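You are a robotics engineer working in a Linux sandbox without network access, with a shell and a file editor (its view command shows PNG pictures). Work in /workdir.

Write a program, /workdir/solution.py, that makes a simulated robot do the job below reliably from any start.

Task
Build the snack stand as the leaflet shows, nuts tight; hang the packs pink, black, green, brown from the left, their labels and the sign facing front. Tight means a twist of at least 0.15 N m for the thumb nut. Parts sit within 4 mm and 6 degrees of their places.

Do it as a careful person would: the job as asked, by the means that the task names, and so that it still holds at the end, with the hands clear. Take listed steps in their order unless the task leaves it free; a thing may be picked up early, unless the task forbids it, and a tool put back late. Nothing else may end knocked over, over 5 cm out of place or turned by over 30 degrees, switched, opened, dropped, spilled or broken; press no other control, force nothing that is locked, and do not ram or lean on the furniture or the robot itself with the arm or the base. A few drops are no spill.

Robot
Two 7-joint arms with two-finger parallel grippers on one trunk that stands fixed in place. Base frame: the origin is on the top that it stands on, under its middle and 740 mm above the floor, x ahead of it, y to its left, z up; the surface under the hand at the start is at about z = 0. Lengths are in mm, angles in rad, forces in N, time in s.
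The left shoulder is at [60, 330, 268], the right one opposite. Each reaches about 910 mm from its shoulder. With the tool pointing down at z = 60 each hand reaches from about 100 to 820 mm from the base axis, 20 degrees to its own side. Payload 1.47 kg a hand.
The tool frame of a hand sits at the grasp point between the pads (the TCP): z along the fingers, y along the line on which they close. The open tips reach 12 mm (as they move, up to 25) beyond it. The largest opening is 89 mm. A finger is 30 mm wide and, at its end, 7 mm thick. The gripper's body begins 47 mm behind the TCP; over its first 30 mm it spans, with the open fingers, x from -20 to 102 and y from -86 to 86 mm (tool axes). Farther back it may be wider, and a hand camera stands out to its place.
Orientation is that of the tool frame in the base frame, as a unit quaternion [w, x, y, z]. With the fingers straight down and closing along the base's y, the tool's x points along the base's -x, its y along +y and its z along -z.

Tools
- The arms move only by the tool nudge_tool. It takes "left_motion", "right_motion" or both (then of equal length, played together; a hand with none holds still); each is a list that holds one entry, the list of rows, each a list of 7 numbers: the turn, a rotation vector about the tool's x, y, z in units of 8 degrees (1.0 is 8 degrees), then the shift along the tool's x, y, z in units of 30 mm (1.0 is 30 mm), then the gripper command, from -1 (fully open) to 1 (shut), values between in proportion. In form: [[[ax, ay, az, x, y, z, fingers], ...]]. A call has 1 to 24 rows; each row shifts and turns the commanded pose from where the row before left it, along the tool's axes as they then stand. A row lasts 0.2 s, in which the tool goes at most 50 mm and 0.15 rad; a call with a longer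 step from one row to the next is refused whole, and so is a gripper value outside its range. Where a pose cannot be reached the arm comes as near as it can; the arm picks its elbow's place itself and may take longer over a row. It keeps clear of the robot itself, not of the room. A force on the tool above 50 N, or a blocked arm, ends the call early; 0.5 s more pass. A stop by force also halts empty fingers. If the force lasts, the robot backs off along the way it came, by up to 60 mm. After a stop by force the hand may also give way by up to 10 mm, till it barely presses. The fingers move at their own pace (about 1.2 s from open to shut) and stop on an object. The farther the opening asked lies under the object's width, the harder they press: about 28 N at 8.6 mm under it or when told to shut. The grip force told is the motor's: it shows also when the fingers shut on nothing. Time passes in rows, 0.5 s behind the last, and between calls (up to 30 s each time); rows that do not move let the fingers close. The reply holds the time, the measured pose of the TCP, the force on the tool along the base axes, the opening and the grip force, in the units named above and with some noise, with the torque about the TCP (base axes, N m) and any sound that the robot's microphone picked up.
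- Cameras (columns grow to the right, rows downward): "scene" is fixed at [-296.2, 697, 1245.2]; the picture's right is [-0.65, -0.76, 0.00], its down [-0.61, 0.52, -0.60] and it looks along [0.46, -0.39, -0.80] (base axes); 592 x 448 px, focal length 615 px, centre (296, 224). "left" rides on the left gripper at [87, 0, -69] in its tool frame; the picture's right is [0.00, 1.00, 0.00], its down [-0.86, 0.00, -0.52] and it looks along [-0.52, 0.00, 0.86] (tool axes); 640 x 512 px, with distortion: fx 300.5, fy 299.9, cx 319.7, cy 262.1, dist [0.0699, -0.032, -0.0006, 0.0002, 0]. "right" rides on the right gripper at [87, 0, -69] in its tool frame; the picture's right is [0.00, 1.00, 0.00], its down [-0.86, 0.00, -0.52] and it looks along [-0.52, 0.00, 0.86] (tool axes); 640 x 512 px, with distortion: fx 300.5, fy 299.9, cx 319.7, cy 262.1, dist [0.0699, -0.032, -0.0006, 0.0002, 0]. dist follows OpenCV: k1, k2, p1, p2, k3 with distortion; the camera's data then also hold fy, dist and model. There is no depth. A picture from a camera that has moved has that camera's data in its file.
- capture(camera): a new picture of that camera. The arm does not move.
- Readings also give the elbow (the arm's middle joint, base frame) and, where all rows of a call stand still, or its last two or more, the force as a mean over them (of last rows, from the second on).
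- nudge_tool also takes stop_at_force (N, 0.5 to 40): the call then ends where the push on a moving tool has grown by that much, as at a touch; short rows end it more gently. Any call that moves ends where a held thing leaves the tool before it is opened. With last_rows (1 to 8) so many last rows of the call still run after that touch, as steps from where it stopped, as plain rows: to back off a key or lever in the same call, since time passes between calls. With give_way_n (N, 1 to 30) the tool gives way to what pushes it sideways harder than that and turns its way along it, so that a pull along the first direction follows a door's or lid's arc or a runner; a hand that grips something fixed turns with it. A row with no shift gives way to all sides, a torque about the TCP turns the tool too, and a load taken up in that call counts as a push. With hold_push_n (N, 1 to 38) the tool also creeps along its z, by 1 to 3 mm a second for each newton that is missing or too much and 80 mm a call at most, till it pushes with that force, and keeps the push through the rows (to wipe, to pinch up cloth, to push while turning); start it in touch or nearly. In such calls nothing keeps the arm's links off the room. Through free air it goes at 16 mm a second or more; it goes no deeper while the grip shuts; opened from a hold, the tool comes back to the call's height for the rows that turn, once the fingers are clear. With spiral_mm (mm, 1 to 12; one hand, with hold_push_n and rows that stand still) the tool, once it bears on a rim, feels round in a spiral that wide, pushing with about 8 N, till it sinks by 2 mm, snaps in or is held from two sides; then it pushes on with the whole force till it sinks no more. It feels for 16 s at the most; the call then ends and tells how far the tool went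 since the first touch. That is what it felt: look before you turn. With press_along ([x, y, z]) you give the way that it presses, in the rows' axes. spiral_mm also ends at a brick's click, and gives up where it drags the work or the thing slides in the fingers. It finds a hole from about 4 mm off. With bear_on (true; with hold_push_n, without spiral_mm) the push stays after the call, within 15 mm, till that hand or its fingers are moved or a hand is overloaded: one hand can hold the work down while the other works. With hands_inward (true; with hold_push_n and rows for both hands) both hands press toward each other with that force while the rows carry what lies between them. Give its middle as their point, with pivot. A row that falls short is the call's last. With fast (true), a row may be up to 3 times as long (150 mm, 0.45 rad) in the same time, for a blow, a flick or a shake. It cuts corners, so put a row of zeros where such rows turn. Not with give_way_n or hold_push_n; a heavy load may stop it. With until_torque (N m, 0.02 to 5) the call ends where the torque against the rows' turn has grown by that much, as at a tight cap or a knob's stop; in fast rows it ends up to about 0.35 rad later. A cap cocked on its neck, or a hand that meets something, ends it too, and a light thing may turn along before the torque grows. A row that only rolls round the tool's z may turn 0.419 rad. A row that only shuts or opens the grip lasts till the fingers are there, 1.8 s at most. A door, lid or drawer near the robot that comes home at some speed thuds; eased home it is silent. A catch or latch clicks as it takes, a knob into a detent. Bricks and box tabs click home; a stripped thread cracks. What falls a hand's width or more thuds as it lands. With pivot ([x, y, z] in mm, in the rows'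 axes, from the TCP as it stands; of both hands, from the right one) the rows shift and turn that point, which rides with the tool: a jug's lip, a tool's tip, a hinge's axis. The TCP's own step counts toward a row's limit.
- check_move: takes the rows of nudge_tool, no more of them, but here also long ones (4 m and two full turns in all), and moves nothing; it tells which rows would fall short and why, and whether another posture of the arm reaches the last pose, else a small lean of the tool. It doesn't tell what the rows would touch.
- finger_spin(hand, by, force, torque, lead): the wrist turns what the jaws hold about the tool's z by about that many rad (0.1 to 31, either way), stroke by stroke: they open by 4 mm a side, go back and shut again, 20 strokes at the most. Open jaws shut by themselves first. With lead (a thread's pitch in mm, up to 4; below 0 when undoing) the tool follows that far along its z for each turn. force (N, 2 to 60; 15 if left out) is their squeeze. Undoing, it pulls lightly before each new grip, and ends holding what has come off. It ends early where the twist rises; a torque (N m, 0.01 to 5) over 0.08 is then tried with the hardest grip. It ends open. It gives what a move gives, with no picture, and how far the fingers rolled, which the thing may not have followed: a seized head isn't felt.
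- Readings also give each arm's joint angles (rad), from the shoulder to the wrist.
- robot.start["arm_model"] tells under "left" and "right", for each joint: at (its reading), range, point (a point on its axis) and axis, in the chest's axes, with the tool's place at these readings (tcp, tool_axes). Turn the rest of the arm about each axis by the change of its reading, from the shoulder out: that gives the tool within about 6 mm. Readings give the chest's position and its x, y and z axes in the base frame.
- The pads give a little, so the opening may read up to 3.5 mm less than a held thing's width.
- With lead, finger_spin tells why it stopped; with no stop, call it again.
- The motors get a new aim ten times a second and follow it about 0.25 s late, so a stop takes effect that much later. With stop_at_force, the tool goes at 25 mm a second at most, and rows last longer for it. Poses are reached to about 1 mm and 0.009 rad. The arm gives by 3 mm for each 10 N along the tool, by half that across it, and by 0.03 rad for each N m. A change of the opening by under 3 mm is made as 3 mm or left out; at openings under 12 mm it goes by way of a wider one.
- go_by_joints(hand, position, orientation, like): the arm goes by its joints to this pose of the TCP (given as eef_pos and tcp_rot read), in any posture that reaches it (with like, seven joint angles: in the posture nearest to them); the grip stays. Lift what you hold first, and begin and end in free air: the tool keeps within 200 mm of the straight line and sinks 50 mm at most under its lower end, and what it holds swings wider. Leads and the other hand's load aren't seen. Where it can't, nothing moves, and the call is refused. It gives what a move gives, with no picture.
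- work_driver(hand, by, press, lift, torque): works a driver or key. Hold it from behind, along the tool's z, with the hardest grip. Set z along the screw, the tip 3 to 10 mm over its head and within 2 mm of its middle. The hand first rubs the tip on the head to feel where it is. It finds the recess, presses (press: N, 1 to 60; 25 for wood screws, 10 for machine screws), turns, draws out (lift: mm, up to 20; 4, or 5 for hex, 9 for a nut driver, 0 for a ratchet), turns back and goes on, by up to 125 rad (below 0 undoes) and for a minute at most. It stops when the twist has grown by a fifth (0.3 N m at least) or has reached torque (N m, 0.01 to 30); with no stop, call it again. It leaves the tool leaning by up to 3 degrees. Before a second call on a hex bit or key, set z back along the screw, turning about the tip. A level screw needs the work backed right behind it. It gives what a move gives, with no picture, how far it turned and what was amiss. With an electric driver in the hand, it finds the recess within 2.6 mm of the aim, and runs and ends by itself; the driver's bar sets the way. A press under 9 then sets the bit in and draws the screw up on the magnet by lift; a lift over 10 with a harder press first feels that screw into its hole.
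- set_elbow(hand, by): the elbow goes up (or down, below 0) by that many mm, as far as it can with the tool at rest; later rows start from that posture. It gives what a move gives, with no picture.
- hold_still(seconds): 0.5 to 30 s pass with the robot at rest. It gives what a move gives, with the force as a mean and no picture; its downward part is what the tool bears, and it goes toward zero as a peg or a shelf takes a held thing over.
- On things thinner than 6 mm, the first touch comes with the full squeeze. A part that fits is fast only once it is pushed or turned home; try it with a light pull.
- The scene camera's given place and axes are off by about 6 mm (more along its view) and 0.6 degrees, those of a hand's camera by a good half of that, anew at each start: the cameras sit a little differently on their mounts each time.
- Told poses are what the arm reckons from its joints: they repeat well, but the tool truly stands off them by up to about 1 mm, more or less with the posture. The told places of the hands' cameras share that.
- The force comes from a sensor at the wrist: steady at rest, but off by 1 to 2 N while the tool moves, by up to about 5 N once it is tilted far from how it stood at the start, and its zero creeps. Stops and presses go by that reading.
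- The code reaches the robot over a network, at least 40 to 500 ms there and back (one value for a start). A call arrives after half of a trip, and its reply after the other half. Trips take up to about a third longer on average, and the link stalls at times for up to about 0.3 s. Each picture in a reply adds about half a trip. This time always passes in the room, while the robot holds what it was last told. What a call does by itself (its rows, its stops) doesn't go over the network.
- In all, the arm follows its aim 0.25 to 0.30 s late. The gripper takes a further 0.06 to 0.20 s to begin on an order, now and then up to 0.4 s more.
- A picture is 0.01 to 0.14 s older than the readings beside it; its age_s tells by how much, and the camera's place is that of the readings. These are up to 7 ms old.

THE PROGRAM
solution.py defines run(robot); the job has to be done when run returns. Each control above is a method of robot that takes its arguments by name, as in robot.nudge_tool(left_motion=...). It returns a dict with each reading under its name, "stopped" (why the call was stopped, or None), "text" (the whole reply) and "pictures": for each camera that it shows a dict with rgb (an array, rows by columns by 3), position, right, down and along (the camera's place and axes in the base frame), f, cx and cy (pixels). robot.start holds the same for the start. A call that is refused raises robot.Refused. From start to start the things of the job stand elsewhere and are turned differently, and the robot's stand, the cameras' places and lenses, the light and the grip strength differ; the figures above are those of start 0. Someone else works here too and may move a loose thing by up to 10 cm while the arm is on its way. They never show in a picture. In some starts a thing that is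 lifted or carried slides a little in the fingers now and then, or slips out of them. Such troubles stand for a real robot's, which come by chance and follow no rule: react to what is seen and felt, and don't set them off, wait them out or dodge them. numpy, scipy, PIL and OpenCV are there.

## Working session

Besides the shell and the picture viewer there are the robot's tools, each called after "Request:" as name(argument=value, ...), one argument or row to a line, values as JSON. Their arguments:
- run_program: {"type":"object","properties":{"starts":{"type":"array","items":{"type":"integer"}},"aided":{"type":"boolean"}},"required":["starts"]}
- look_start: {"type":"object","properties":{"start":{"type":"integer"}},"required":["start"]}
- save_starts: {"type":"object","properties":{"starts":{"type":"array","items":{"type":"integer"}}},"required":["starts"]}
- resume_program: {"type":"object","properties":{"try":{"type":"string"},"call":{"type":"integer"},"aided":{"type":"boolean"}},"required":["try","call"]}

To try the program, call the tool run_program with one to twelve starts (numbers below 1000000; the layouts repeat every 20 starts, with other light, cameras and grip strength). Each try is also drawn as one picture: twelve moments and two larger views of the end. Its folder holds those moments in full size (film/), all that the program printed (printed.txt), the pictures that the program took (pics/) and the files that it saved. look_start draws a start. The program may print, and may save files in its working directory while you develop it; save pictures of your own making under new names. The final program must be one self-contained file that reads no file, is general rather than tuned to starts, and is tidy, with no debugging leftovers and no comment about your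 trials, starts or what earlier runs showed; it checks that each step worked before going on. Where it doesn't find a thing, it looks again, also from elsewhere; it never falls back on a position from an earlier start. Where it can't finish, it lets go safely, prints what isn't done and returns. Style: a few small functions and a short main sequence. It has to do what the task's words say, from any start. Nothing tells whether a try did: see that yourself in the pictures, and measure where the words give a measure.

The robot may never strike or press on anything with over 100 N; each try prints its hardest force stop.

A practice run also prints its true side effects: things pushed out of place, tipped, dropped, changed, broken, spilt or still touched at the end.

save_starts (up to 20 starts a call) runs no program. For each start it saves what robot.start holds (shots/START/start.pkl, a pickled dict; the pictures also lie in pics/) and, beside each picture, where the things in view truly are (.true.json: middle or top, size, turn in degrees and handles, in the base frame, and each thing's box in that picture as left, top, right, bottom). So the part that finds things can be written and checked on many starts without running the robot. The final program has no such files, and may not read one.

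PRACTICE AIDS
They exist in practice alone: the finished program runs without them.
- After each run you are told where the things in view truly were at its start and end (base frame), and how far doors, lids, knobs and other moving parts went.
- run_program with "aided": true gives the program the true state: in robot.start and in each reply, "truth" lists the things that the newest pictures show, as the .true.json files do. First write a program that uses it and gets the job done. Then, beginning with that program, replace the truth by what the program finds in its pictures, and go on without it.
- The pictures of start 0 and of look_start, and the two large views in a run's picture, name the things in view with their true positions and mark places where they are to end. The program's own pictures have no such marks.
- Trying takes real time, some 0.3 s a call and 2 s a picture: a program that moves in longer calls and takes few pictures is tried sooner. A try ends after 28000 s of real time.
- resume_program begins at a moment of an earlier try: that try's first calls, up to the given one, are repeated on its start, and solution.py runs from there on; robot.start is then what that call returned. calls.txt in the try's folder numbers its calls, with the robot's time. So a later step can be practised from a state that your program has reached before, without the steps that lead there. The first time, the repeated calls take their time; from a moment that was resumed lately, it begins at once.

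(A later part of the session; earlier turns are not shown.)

View /workdir/tmp/m1.png

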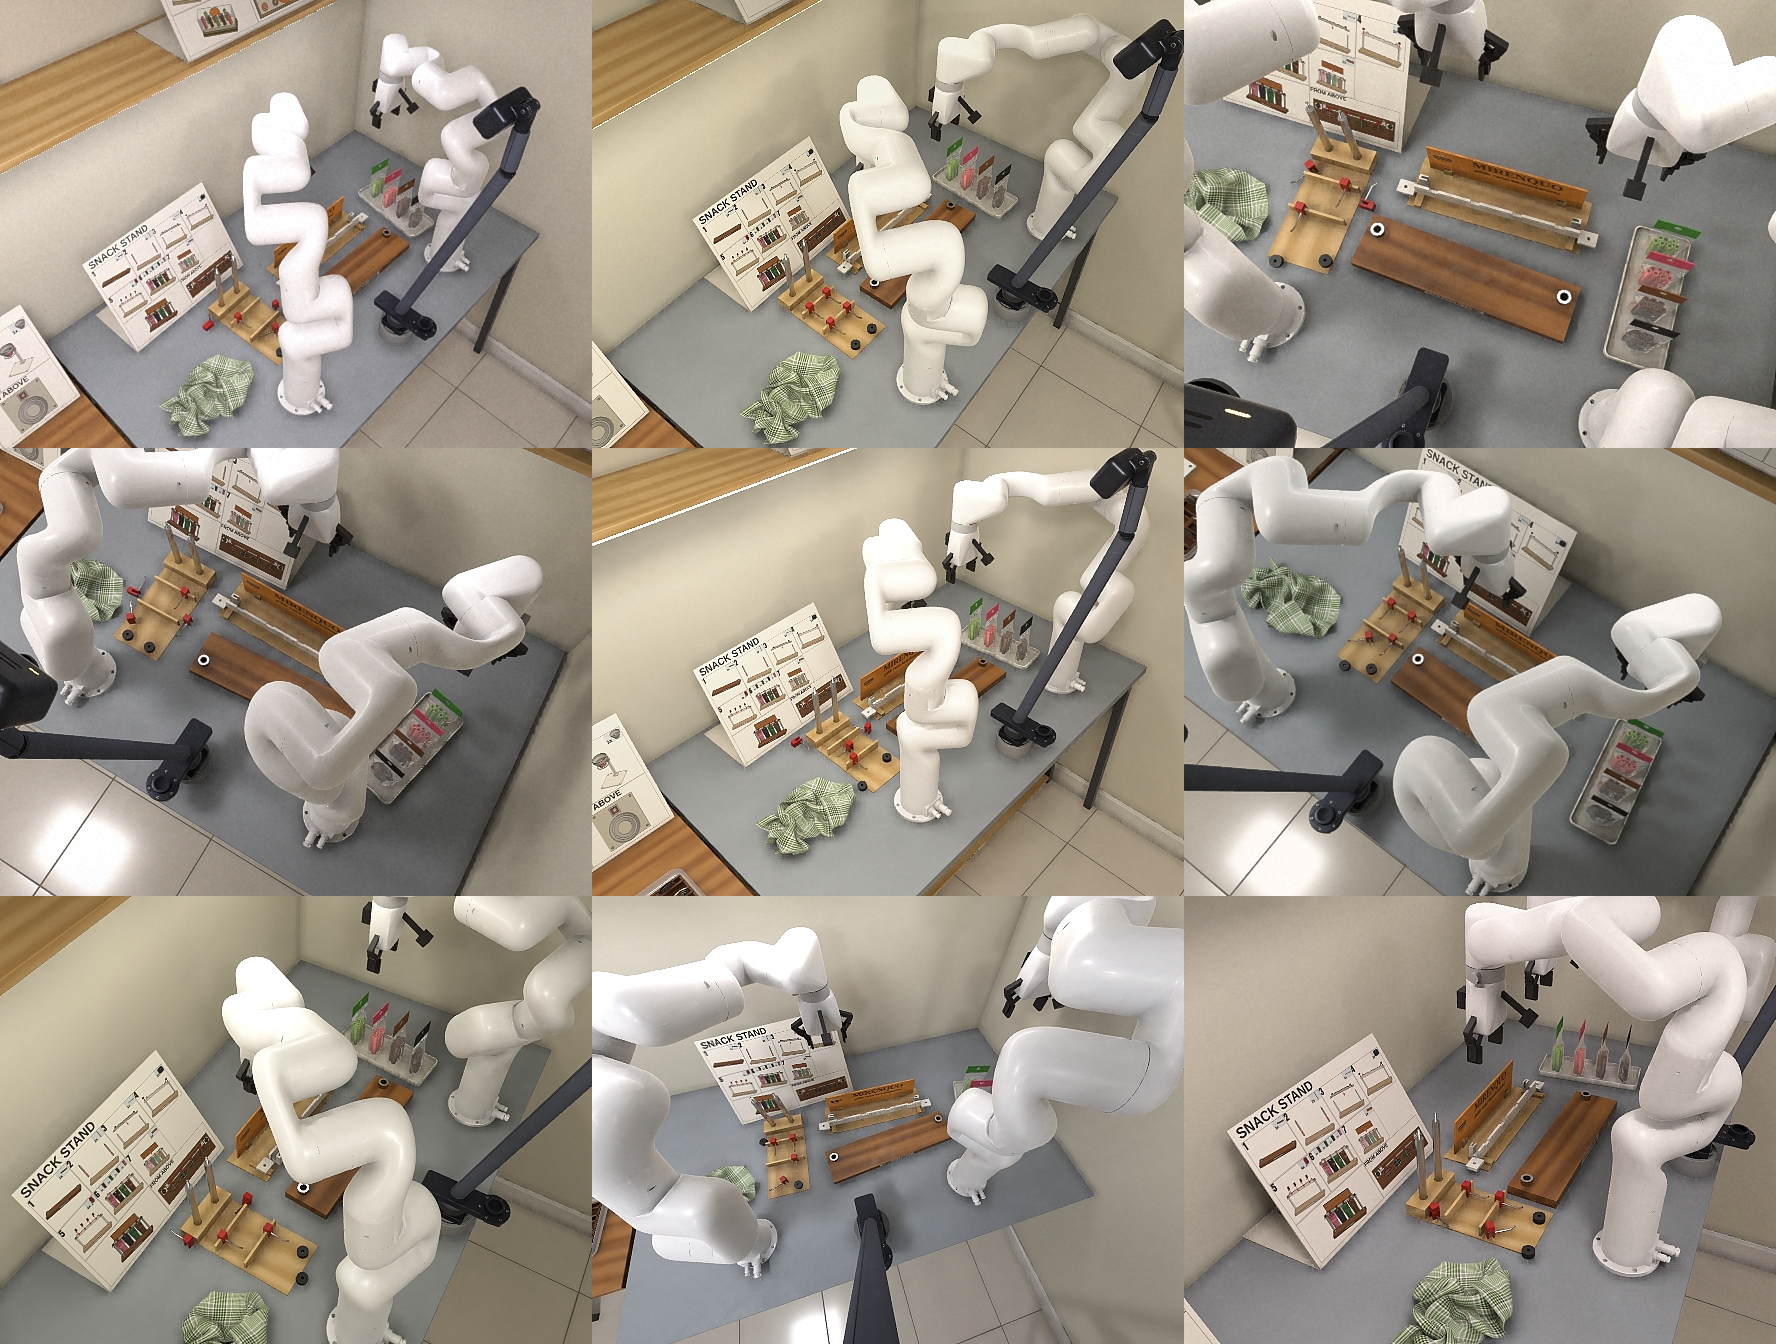

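```bash
cd /workdir; cat > solution.py <<'E'
import numpy as np, os, time, pickle
from scipy.spatial.transform import Rotation as Rot
from PIL import Image

def pose(r,h):
    q=r[h+'_tcp_rot']
    return np.array(r[h+'_eef_pos'],float), Rot.from_quat([q[1],q[2],q[3],q[0]]).as_matrix()
DOWN=np.diag([-1.,1,-1])
def rz(a): return Rot.from_euler('z',a,degrees=True).as_matrix()
def ry(a): return Rot.from_euler('y',a,degrees=True).as_matrix()
def rx(a): return Rot.from_euler('x',a,degrees=True).as_matrix()
class B:
    def __init__(s,robot):
        s.robot=robot; s.r=robot.start; s.g={'left':-1,'right':-1}
    def move(s,h,p,R,**kw):
        p0,R0=pose(s.r,h); p=np.array(p,float)
        rv=Rot.from_matrix(R0.T@R).as_rotvec()
        n=int(max(1,np.ceil(np.linalg.norm(p-p0)/45),np.ceil(np.linalg.norm(rv)/0.14)))
        rows=[]; Rc=R0
        for i in range(n):
            rows.append([float(x) for x in list(rv/n/np.radians(8))+list(Rc.T@(p-p0)/n/30)+[s.g[h]]])
            Rc=Rc@Rot.from_rotvec(rv/n).as_matrix()
        for i in range(0,n,24):
            t=time.time()
            s.r=s.robot.nudge_tool(**{h+'_motion':[rows[i:i+24]]},**kw)
        p1,R1=pose(s.r,h)
        print(h,'to',p,'err',(p1-p).round(1),np.degrees(Rot.from_matrix(R.T@R1).as_rotvec()).round(2),s.r['stopped'],'t',s.r['t'],'q',s.r[h+'_joint angles'],list(s.r.get('pictures',{})))
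    def shot(s,h,name):
        r=s.robot.capture(camera=h); s.r={**s.r,**r}
        pickle.dump(r,open(name+'.pkl','wb'))
        Image.fromarray(r['pictures'][h]['rgb']).save(name+'.png')
        return r
    def camto(s,h,c,R):
        s.move(h,np.array(c)-R@np.array([87,0,-69.]),R)
def run(robot):
    print(os.getcwd(),os.listdir('.'),os.path.exists('/workdir/shots'),dir(robot))
    b=B(robot)
    b.move('left',[380,110,360],DOWN)
    print(b.r['text']); print(b.r.keys())
    b.camto('left',[330,320,380],ry(-15)@DOWN)
    r=b.shot('left','leaf0'); print(r['text'],r.keys())
    b.camto('left',[420,240,360],ry(-5)@DOWN); b.shot('left','leaf1')
    b.camto('left',[420,400,360],ry(-5)@DOWN); b.shot('left','leaf2')
    b.camto('left',[330,320,400],ry(25)@DOWN); b.shot('left','tray0')
    b.camto('left',[300,130,350],ry(10)@DOWN); b.shot('left','rail0')
    b.camto('left',[330,300,400],DOWN)
    b.camto('right',[300,-10,400],ry(20)@DOWN); b.shot('right','top0')
    b.camto('right',[130,-10,260],ry(-15)@DOWN); b.shot('right','front0')
    b.camto('right',[260,-320,350],DOWN); b.shot('right','packs0')
E
```

```text
(no output)
```

Request:
run_program(
  starts=[12],
  aided=true,
)

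```text
start 12: the program ran to its end; ended at 25 s after 18 calls; force stops 0; side effects: none; picture: runs/003_start12/film.png
truly, at the start (base frame, mm): stand base middle [305.0, -8.0, 18.0], turned -90.0 degrees; post middle [479.0, 346.0, 101.0], turned -92.0 degrees; post middle [476.0, 282.0, 101.0], turned -92.0 degrees; notched rail middle [433.0, -7.0, 29.0], turned -92.0 degrees; stand sign middle [491.0, -8.0, 50.0], turned -92.0 degrees; hook middle [316.0, 352.0, 27.0], turned -92.0 degrees; pink wafer hang pack middle [351.0, -328.0, 77.0], turned -95.0 degrees; hook middle [314.0, 288.0, 27.0], turned -92.0 degrees; spiral biscuit hang pack middle [227.0, -317.0, 77.0], turned -95.0 degrees; hook middle [391.0, 349.0, 26.0], turned -92.0 degrees; green wafer hang pack middle [413.0, -334.0, 77.0], turned -95.0 degrees; hook middle [389.0, 285.0, 26.0], turned -92.0 degrees; chocolate wafer hang pack middle [290.0, -322.0, 77.0], turned -95.0 degrees; thumb nut middle [252.0, 354.0, 10.0], turned -92.0 degrees; thumb nut middle [249.0, 290.0, 10.0], turned -92.0 degrees; pouch tray middle [320.0, -325.0, 9.0], turned -95.0 degrees
truly, at the end (base frame, mm): stand base middle [305.0, -8.0, 18.0], turned -90.0 degrees; post middle [479.0, 346.0, 101.0], turned -92.0 degrees; post middle [476.0, 282.0, 101.0], turned -92.0 degrees; notched rail middle [433.0, -7.0, 29.0], turned -92.0 degrees; stand sign middle [491.0, -8.0, 50.0], turned -92.0 degrees; hook middle [316.0, 352.0, 27.0], turned -92.0 degrees; pink wafer hang pack middle [351.0, -328.0, 77.0], turned -95.0 degrees; hook middle [314.0, 288.0, 27.0], turned -92.0 degrees; spiral biscuit hang pack middle [227.0, -317.0, 77.0], turned -95.0 degrees; hook middle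 [391.0, 349.0, 26.0], turned -92.0 degrees; green wafer hang pack middle [413.0, -334.0, 77.0], turned -95.0 degrees; hook middle [389.0, 285.0, 26.0], turned -92.0 degrees; chocolate wafer hang pack middle [290.0, -322.0, 77.0], turned -95.0 degrees; thumb nut middle [252.0, 354.0, 10.0], turned -92.0 degrees; thumb nut middle [249.0, 290.0, 10.0], turned -92.0 degrees; pouch tray middle [320.0, -325.0, 9.0], turned -95.0 degrees
61.0]
right_eef_pos: [416.6, -270.5, 243.6]
right_tcp_rot: [0.001, -0.001, 1.0, 0.0]
right_ft_force: [0.0, 0.0, 0.0]
right_wrist_torque: [0.0, 0.01, 0.0]
right_grip_width: 88.8
right_gripper_force: 0.1
right_joint angles: [1.114, -0.572, -0.803, 2.351, -0.424, 1.241, -2.601]
right_elbow: [37.0, -462.0, 533.8]
left joints allow a turn about the tool's z of: [0.698, -5.76]
chest position: [-0.0, -0.0, 268.2]
chest axes: [[1.0, 0.0, 0.0], [0.0, 1.0, 0.0], [0.0, 0.0, 1.0]]
dict_keys(['stopped', 'text', 't', 'left_eef_pos', 'left_tcp_rot', 'left_ft_force', 'left_wrist_torque', 'left_grip_width', 'left_gripper_force', 'left_joint angles', 'left_elbow', 'right_eef_pos', 'right_tcp_rot', 'right_ft_force', 'right_wrist_torque', 'right_grip_width', 'right_gripper_force', 'right_joint angles', 'right_elbow', "left joints allow a turn about the tool's z of", 'chest position', 'chest axes', 'truth', 'pictures'])
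left to [431.894061   320.         335.86837491] err [-0.1  0.5 -0.3] [ 0.26 -0.06  0.2 ] None t 2.9 q [0.836, -0.728, -0.578, 2.313, -0.482, 1.237, -2.704] []
taken dict_keys(['stopped', 'text', 'taken', 'truth', 'pictures'])
left to [512.68268498 240.         298.84511545] err [ 0.2 -0.8 -0.2] [-0.24 -0.16 -0.22] None t 5.2 q [1.051, -0.185, -0.778, 1.997, -0.168, 1.197, -2.808] []
left to [512.68268498 400.         298.84511545] err [ 0.2 -0.8  0.4] [-0.12 -0.04 -0.22] None t 8.2 q [1.044, -0.321, -1.059, 2.002, -0.298, 1.225, -3.053] []
left to [379.68811741 320.         300.69697392] err [-0.8  1.8  0. ] [0.2  0.07 0.16] None t 11.3 q [1.059, -0.291, -0.916, 1.981, -0.138, 1.775, -2.927] []
left to [373.69655025 130.         266.94087359] err [-0.1 -0.4  0.4] [-0.25  0.44  0.21] None t 14.0 q [1.197, -0.276, -0.611, 2.136, -0.056, 1.384, -2.515] []
left to [417. 300. 331.] err [-0.7  1.9 -0.4] [ 0.34 -0.46 -0.11] None t 16.7 q [1.007, -0.59, -0.691, 2.138, -0.363, 1.477, -2.704] []
right to [358.15386812 -10.         305.4054567 ] err [-0.4  0.1  0.1] [-0.09  0.04 -0.13] None t 19.3 q [1.37, 0.098, -0.714, 1.712, 0.274, 1.637, -2.513] []
right to [231.894061   -10.         215.86837491] err [-0.1 -0.5  0.2] [-0.23 -0.29  0.03] None t 21.9 q [1.503, -0.442, -0.267, 2.519, -0.438, 1.005, -1.66] []
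right to [ 347. -320.  281.] err [-67.8 185.6 -38.1] [-0.11 -8.72 -0.34] stopped in row 5 (right hand): the arm was blocked (forearm on something outside); the commanded pose is now the measured one t 24.7 q [1.361, -0.819, -0.443, 2.623, -0.475, 1.237, -1.967] []
```

```bash
cd /workdir; ls -R runs/003_start12; head -30 runs/003_start12/printed.txt; cat runs/003_start12/calls.txt
```

```text
runs/003_start12:
calls.txt
film
film.png
front0.pkl
front0.png
leaf0.pkl
leaf0.png
leaf1.pkl
leaf1.png
leaf2.pkl
leaf2.png
packs0.pkl
packs0.png
pics
printed.txt
rail0.pkl
rail0.png
solution.py
top0.pkl
top0.png
tray0.pkl
tray0.png

runs/003_start12/film:
00_0s.png
01_0s.png
02_5s.png
03_5s.png
04_11s.png
05_11s.png
06_17s.png
07_17s.png
08_22s.png
09_22s.png
10_25s.png
11_25s.png

runs/003_start12/pics:
000_left.json
000_left.png
000_right.json
000_right.png
000_scene.json
000_scene.png
003_left.json
003_left.png
006_left.json
006_left.png
008_left.json
008_left.png
011_left.json
011_left.png
013_left.json
013_left.png
017_right.json
017_right.png
020_right.json
020_right.png
022_right.json
022_right.png
/workdir/runs/003_start12 ['.link', 'solution.py', 'printed.txt', 'pics'] True ['Refused', '__class__', '__delattr__', '__dict__', '__dir__', '__doc__', '__eq__', '__firstlineno__', '__format__', '__ge__', '__getattr__', '__getattribute__', '__getstate__', '__gt__', '__hash__', '__init__', '__init_subclass__', '__le__', '__lt__', '__module__', '__ne__', '__new__', '__reduce__', '__reduce_ex__', '__repr__', '__setattr__', '__sizeof__', '__static_attributes__', '__str__', '__subclasshook__', '__weakref__', '_answer', '_n', 'start']
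left to [380. 110. 360.] err [ 0.  -0.2 -0.1] [0. 0. 0.] None t 0.9 q [1.054, -0.326, -0.37, 1.969, -0.117, 1.478, -2.428] []
t: 0.9
left_eef_pos: [380.0, 109.8, 359.9]
left_tcp_rot: [0.0, 0.0, 1.0, 0.0]
left_ft_force: [-0.2, 0.3, 0.0]
left_wrist_torque: [-0.03, -0.02, 0.0]
left_grip_width: 88.8
left_gripper_force: 0.1
left_joint angles: [1.054, -0.326, -0.37, 1.969, -0.117, 1.478, -2.428]
left_elbow: [52.9, 380.9, 561.0]
right_eef_pos: [416.6, -270.5, 243.6]
right_tcp_rot: [0.001, -0.001, 1.0, 0.0]
right_ft_force: [0.0, 0.0, 0.0]
right_wrist_torque: [0.0, 0.01, 0.0]
right_grip_width: 88.8
right_gripper_force: 0.1
right_joint angles: [1.114, -0.572, -0.803, 2.351, -0.424, 1.241, -2.601]
right_elbow: [37.0, -462.0, 533.8]
left joints allow a turn about the tool's z of: [0.698, -5.76]
chest position: [-0.0, -0.0, 268.2]
chest axes: [[1.0, 0.0, 0.0], [0.0, 1.0, 0.0], [0.0, 0.0, 1.0]]
dict_keys(['stopped', 'text', 't', 'left_eef_pos', 'left_tcp_rot', 'left_ft_force', 'left_wrist_torque', 'left_grip_width', 'left_gripper_force', 'left_joint angles', 'left_elbow', 'right_eef_pos', 'right_tcp_rot', 'right_ft_force', 'right_wrist_torque', 'right_grip_width', 'right_gripper_force', 'right_joint angles', 'right_elbow', "left joints allow a turn about the tool's z of", 'chest position', 'chest axes', 'truth', 'pictures'])
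left to [431.894061   320.         335.86837491] err [-0.1  0.5 -0.3] [ 0.26 -0.06  0.2 ] None t 2.9 q [0.836, -0.728, -0.578, 2.313, -0.482, 1.237, -2.704] []
taken dict_keys(['stopped', 'text', 'taken', 'truth', 'pictures'])
left to [512.68268498 240.         298.84511545] err [ 0.2 -0.8 -0.2] [-0.24 -0.16 -0.22] None t 5.2 q [1.051, -0.185, -0.778, 1.997, -0.168, 1.197, -2.808] []
left to [512.68268498 400.         298.84511545] err [ 0.2 -0.8  0.4] [-0.12 -0.04 -0.22] None t 8.2 q [1.044, -0.321, -1.059, 2.002, -0.298, 1.225, -3.053] []
left to [379.68811741 320.         300.69697392] err [-0.8  1.8  0. ] [0.2  0.07 0.16] None t 11.3 q [1.059, -0.291, -0.916, 1.981, -0.138, 1.775, -2.927] []
left to [373.69655025 130.         266.94087359] err [-0.1 -0.4  0.4] [-0.25  0.44  0.21] None t 14.0 q [1.197, -0.276, -0.611, 2.136, -0.056, 1.384, -2.515] []
left to [417. 300. 331.] err [-0.7  1.9 -0.4] [ 0.34 -0.46 -0.11] None t 16.7 q [1.007, -0.59, -0.691, 2.138, -0.363, 1.477, -2.704] []
1 0.9 s nudge_tool
2 2.9 s nudge_tool
3 3.2 s capture
4 5.2 s nudge_tool
5 5.5 s capture
6 8.2 s nudge_tool
7 8.6 s capture
8 11.3 s nudge_tool
9 11.7 s capture
10 14.0 s nudge_tool
11 14.3 s capture
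12 16.7 s nudge_tool
13 19.3 s nudge_tool
14 19.7 s capture
15 21.9 s nudge_tool
16 22.3 s capture
17 24.7 s nudge_tool
18 25.0 s capture
```

View /workdir/runs/003_start12/film.png

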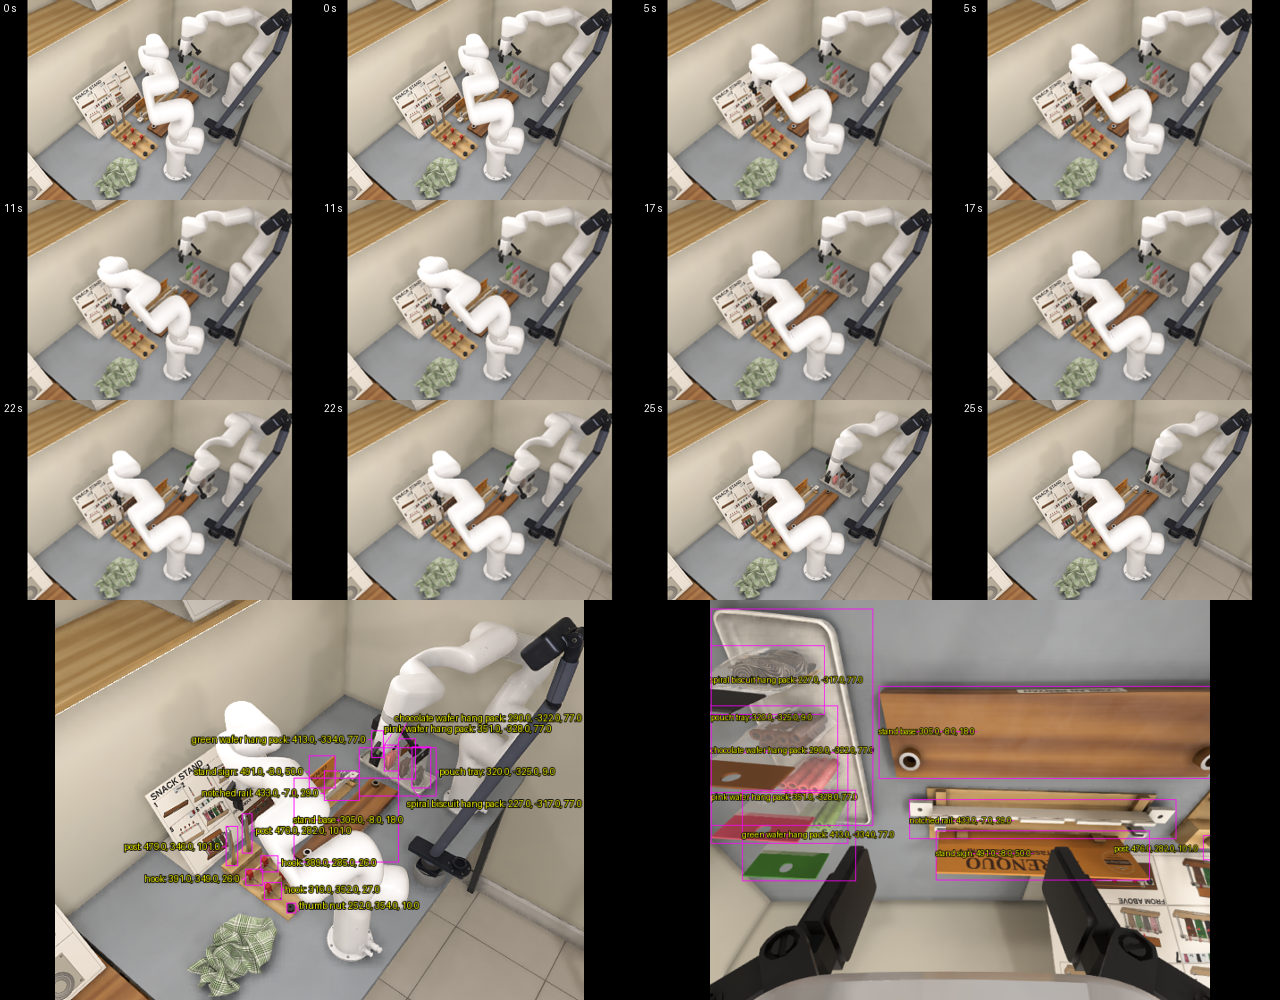

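```bash
cd /workdir; cat > v.py <<'E'
import sys
from PIL import Image
# usage: v.py out scale cols file[:x0,y0,x1,y1] ...   (hand pictures are turned upright unless name ends with !)
out,sc,cols=sys.argv[1],float(sys.argv[2]),int(sys.argv[3])
ims=[]
for a in sys.argv[4:]:
    rot=not a.endswith('!'); a=a.rstrip('!')
    f,*c=a.split(':'); im=Image.open(f).convert('RGB')
    if rot: im=im.rotate(180)
    if c: im=im.crop(tuple(map(int,c[0].split(','))))
    ims.append(im.resize((int(im.width*sc),int(im.height*sc)),Image.LANCZOS))
w=max(i.width for i in ims);h=max(i.height for i in ims)
W=Image.new('RGB',(w*min(cols,len(ims)),h*((len(ims)+cols-1)//cols)))
for k,i in enumerate(ims): W.paste(i,((k%cols)*w,(k//cols)*h))
W.save(out)
E
cd runs/003_start12; python3 ../../v.py ../../tmp/a.png 1.4 2 leaf1.png leaf2.png leaf0.png tray0.png
```

```text
(no output)
```

View /workdir/tmp/a.png

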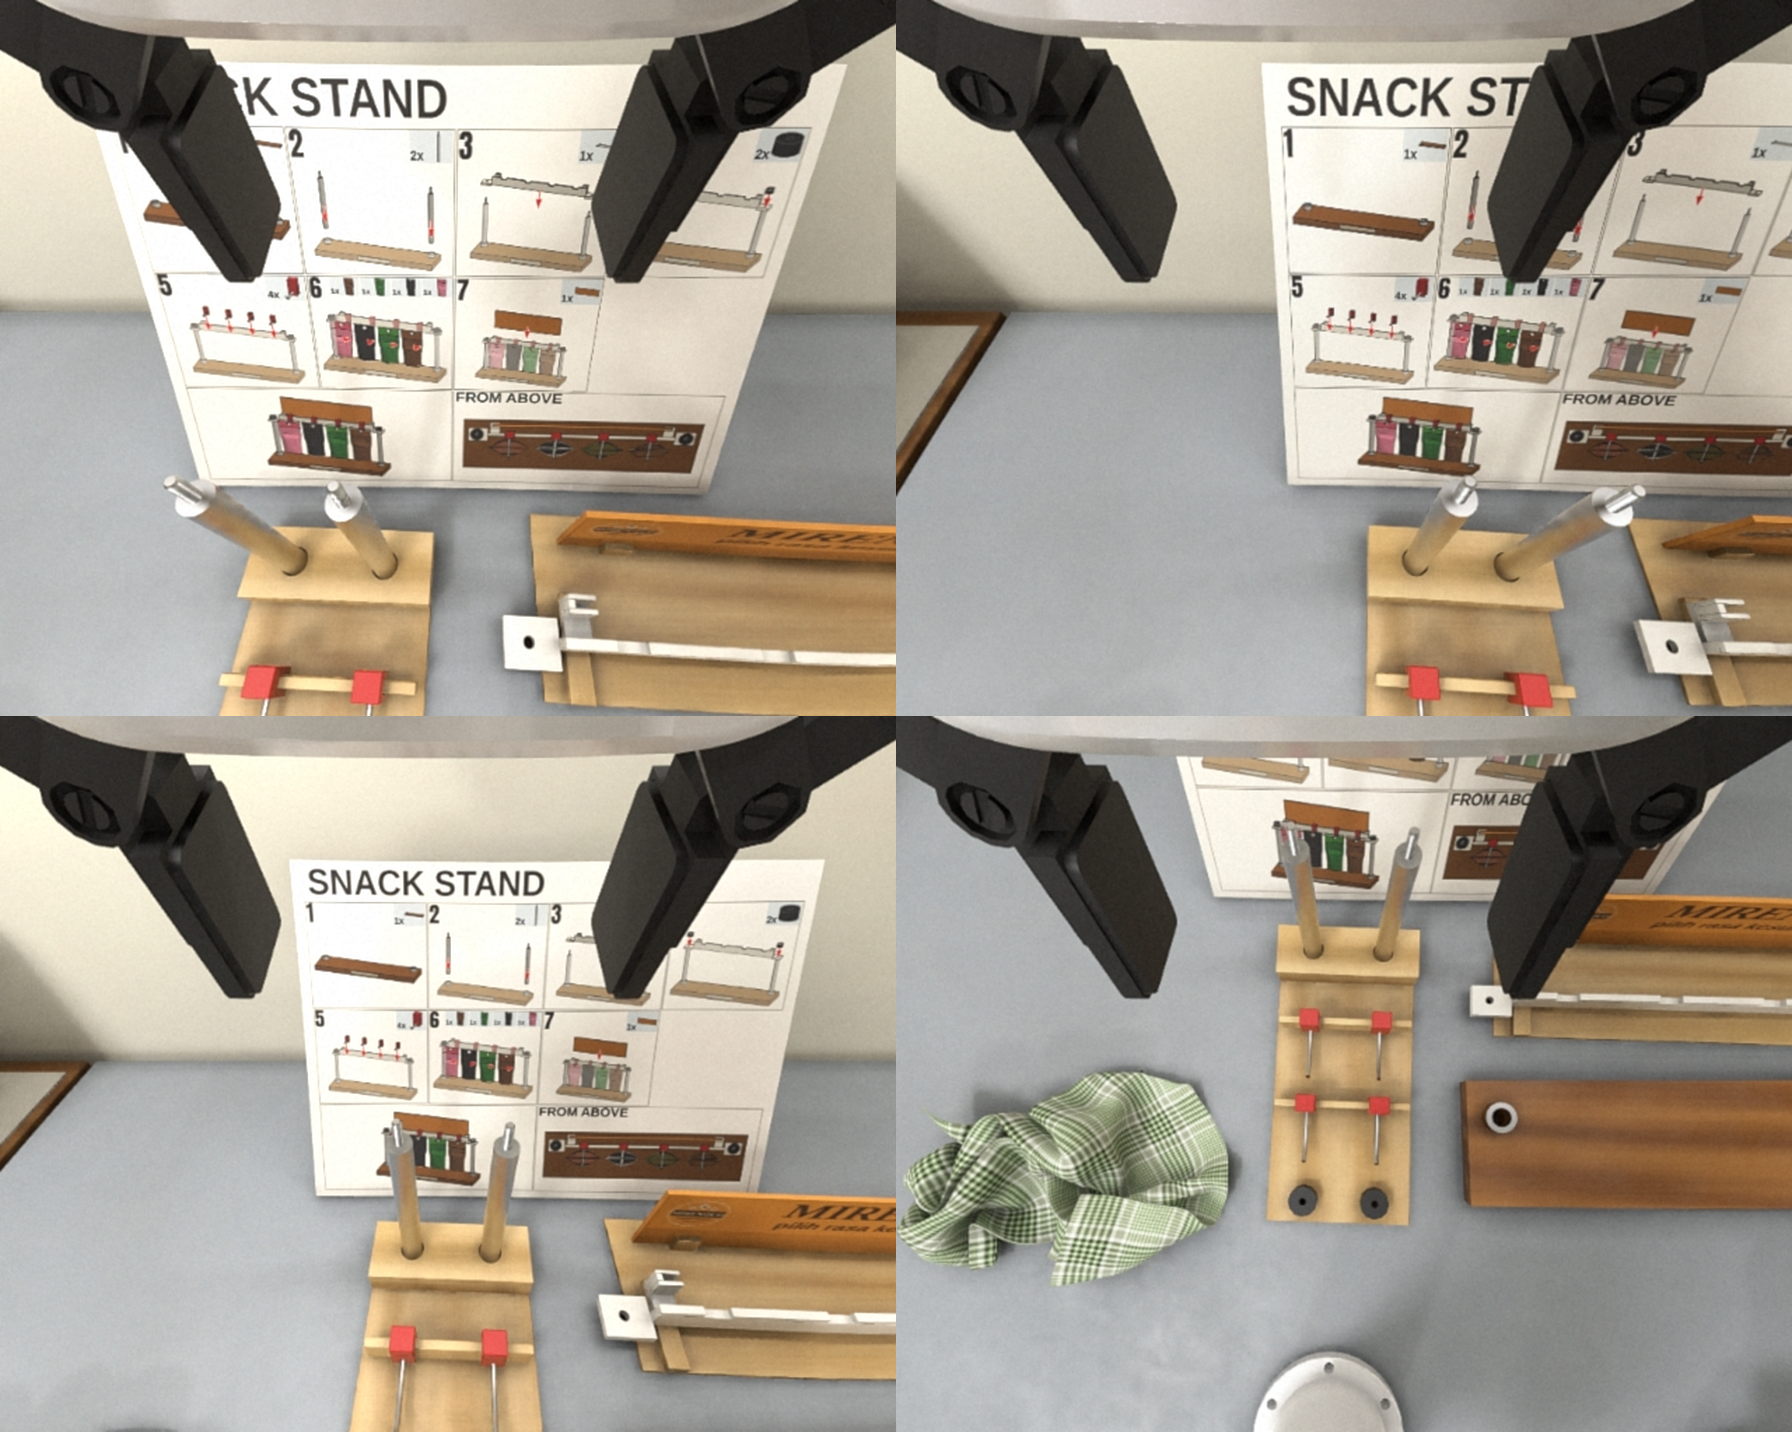

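```bash
cd /workdir/runs/003_start12; python3 ../../v.py ../../tmp/a.png 1.3 2 rail0.png top0.png front0.png packs0.png;  python3 ../../v.py ../../tmp/b.png 4 1 leaf1.png:120,190,530,350; python3 -c "
import pickle
r=pickle.load(open('top0.pkl','rb'))
for t in r['truth']: print(t)"
```

```text
{'name': 'stand base', 'centre': [305.0, -8.0, 18.0], 'size': [430.0, 110.0, 36.0], 'yaw': -90.0, 'tilt': 0, 'foot_top_z': [0.0, 36.0]}
{'name': 'post', 'centre': [479.0, 346.0, 101.0], 'size': [16.0, 16.0, 193.0], 'yaw': -92.0, 'tilt': 0, 'foot_top_z': [4.0, 197.0]}
{'name': 'post', 'centre': [476.0, 282.0, 101.0], 'size': [16.0, 16.0, 193.0], 'yaw': -92.0, 'tilt': 0, 'foot_top_z': [4.0, 197.0]}
{'name': 'notched rail', 'centre': [433.0, -7.0, 29.0], 'size': [412.0, 40.0, 30.0], 'yaw': -92.0, 'tilt': 0, 'foot_top_z': [14.0, 44.0]}
{'name': 'stand sign', 'centre': [491.0, -8.0, 50.0], 'size': [322.0, 4.0, 90.0], 'yaw': -92.0, 'tilt': 2, 'foot_top_z': [5.0, 95.0]}
{'name': 'hook', 'centre': [316.0, 352.0, 27.0], 'size': [17.0, 60.0, 31.0], 'yaw': -92.0, 'tilt': 0, 'foot_top_z': [11.0, 42.0]}
{'name': 'pink wafer hang pack', 'centre': [351.0, -328.0, 77.0], 'size': [76.0, 33.0, 145.0], 'yaw': -95.0, 'tilt': 0, 'foot_top_z': [4.0, 149.0]}
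{'name': 'hook', 'centre': [314.0, 288.0, 27.0], 'size': [17.0, 60.0, 31.0], 'yaw': -92.0, 'tilt': 0, 'foot_top_z': [11.0, 42.0]}
{'name': 'spiral biscuit hang pack', 'centre': [227.0, -317.0, 77.0], 'size': [76.0, 33.0, 145.0], 'yaw': -95.0, 'tilt': 0, 'foot_top_z': [4.0, 149.0]}
{'name': 'hook', 'centre': [391.0, 349.0, 26.0], 'size': [17.0, 60.0, 31.0], 'yaw': -92.0, 'tilt': 0, 'foot_top_z': [11.0, 42.0]}
{'name': 'green wafer hang pack', 'centre': [413.0, -334.0, 77.0], 'size': [76.0, 35.0, 145.0], 'yaw': -95.0, 'tilt': 0, 'foot_top_z': [4.0, 149.0]}
{'name': 'hook', 'centre': [389.0, 285.0, 26.0], 'size': [17.0, 60.0, 31.0], 'yaw': -92.0, 'tilt': 0, 'foot_top_z': [11.0, 42.0]}
{'name': 'chocolate wafer hang pack', 'centre': [290.0, -322.0, 77.0], 'size': [76.0, 33.0, 145.0], 'yaw': -95.0, 'tilt': 0, 'foot_top_z': [4.0, 149.0]}
{'name': 'thumb nut', 'centre': [252.0, 354.0, 10.0], 'size': [26.0, 26.0, 12.0], 'yaw': -92.0, 'tilt': 0, 'foot_top_z': [4.0, 16.0]}
{'name': 'thumb nut', 'centre': [249.0, 290.0, 10.0], 'size': [26.0, 26.0, 12.0], 'yaw': -92.0, 'tilt': 0, 'foot_top_z': [4.0, 16.0]}
{'name': 'rail rest', 'centre': [455.0, -7.0, 13.0], 'size': [360.0, 115.0, 25.0], 'yaw': -92.0, 'tilt': 0, 'foot_top_z': [0.0, 25.0]}
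```

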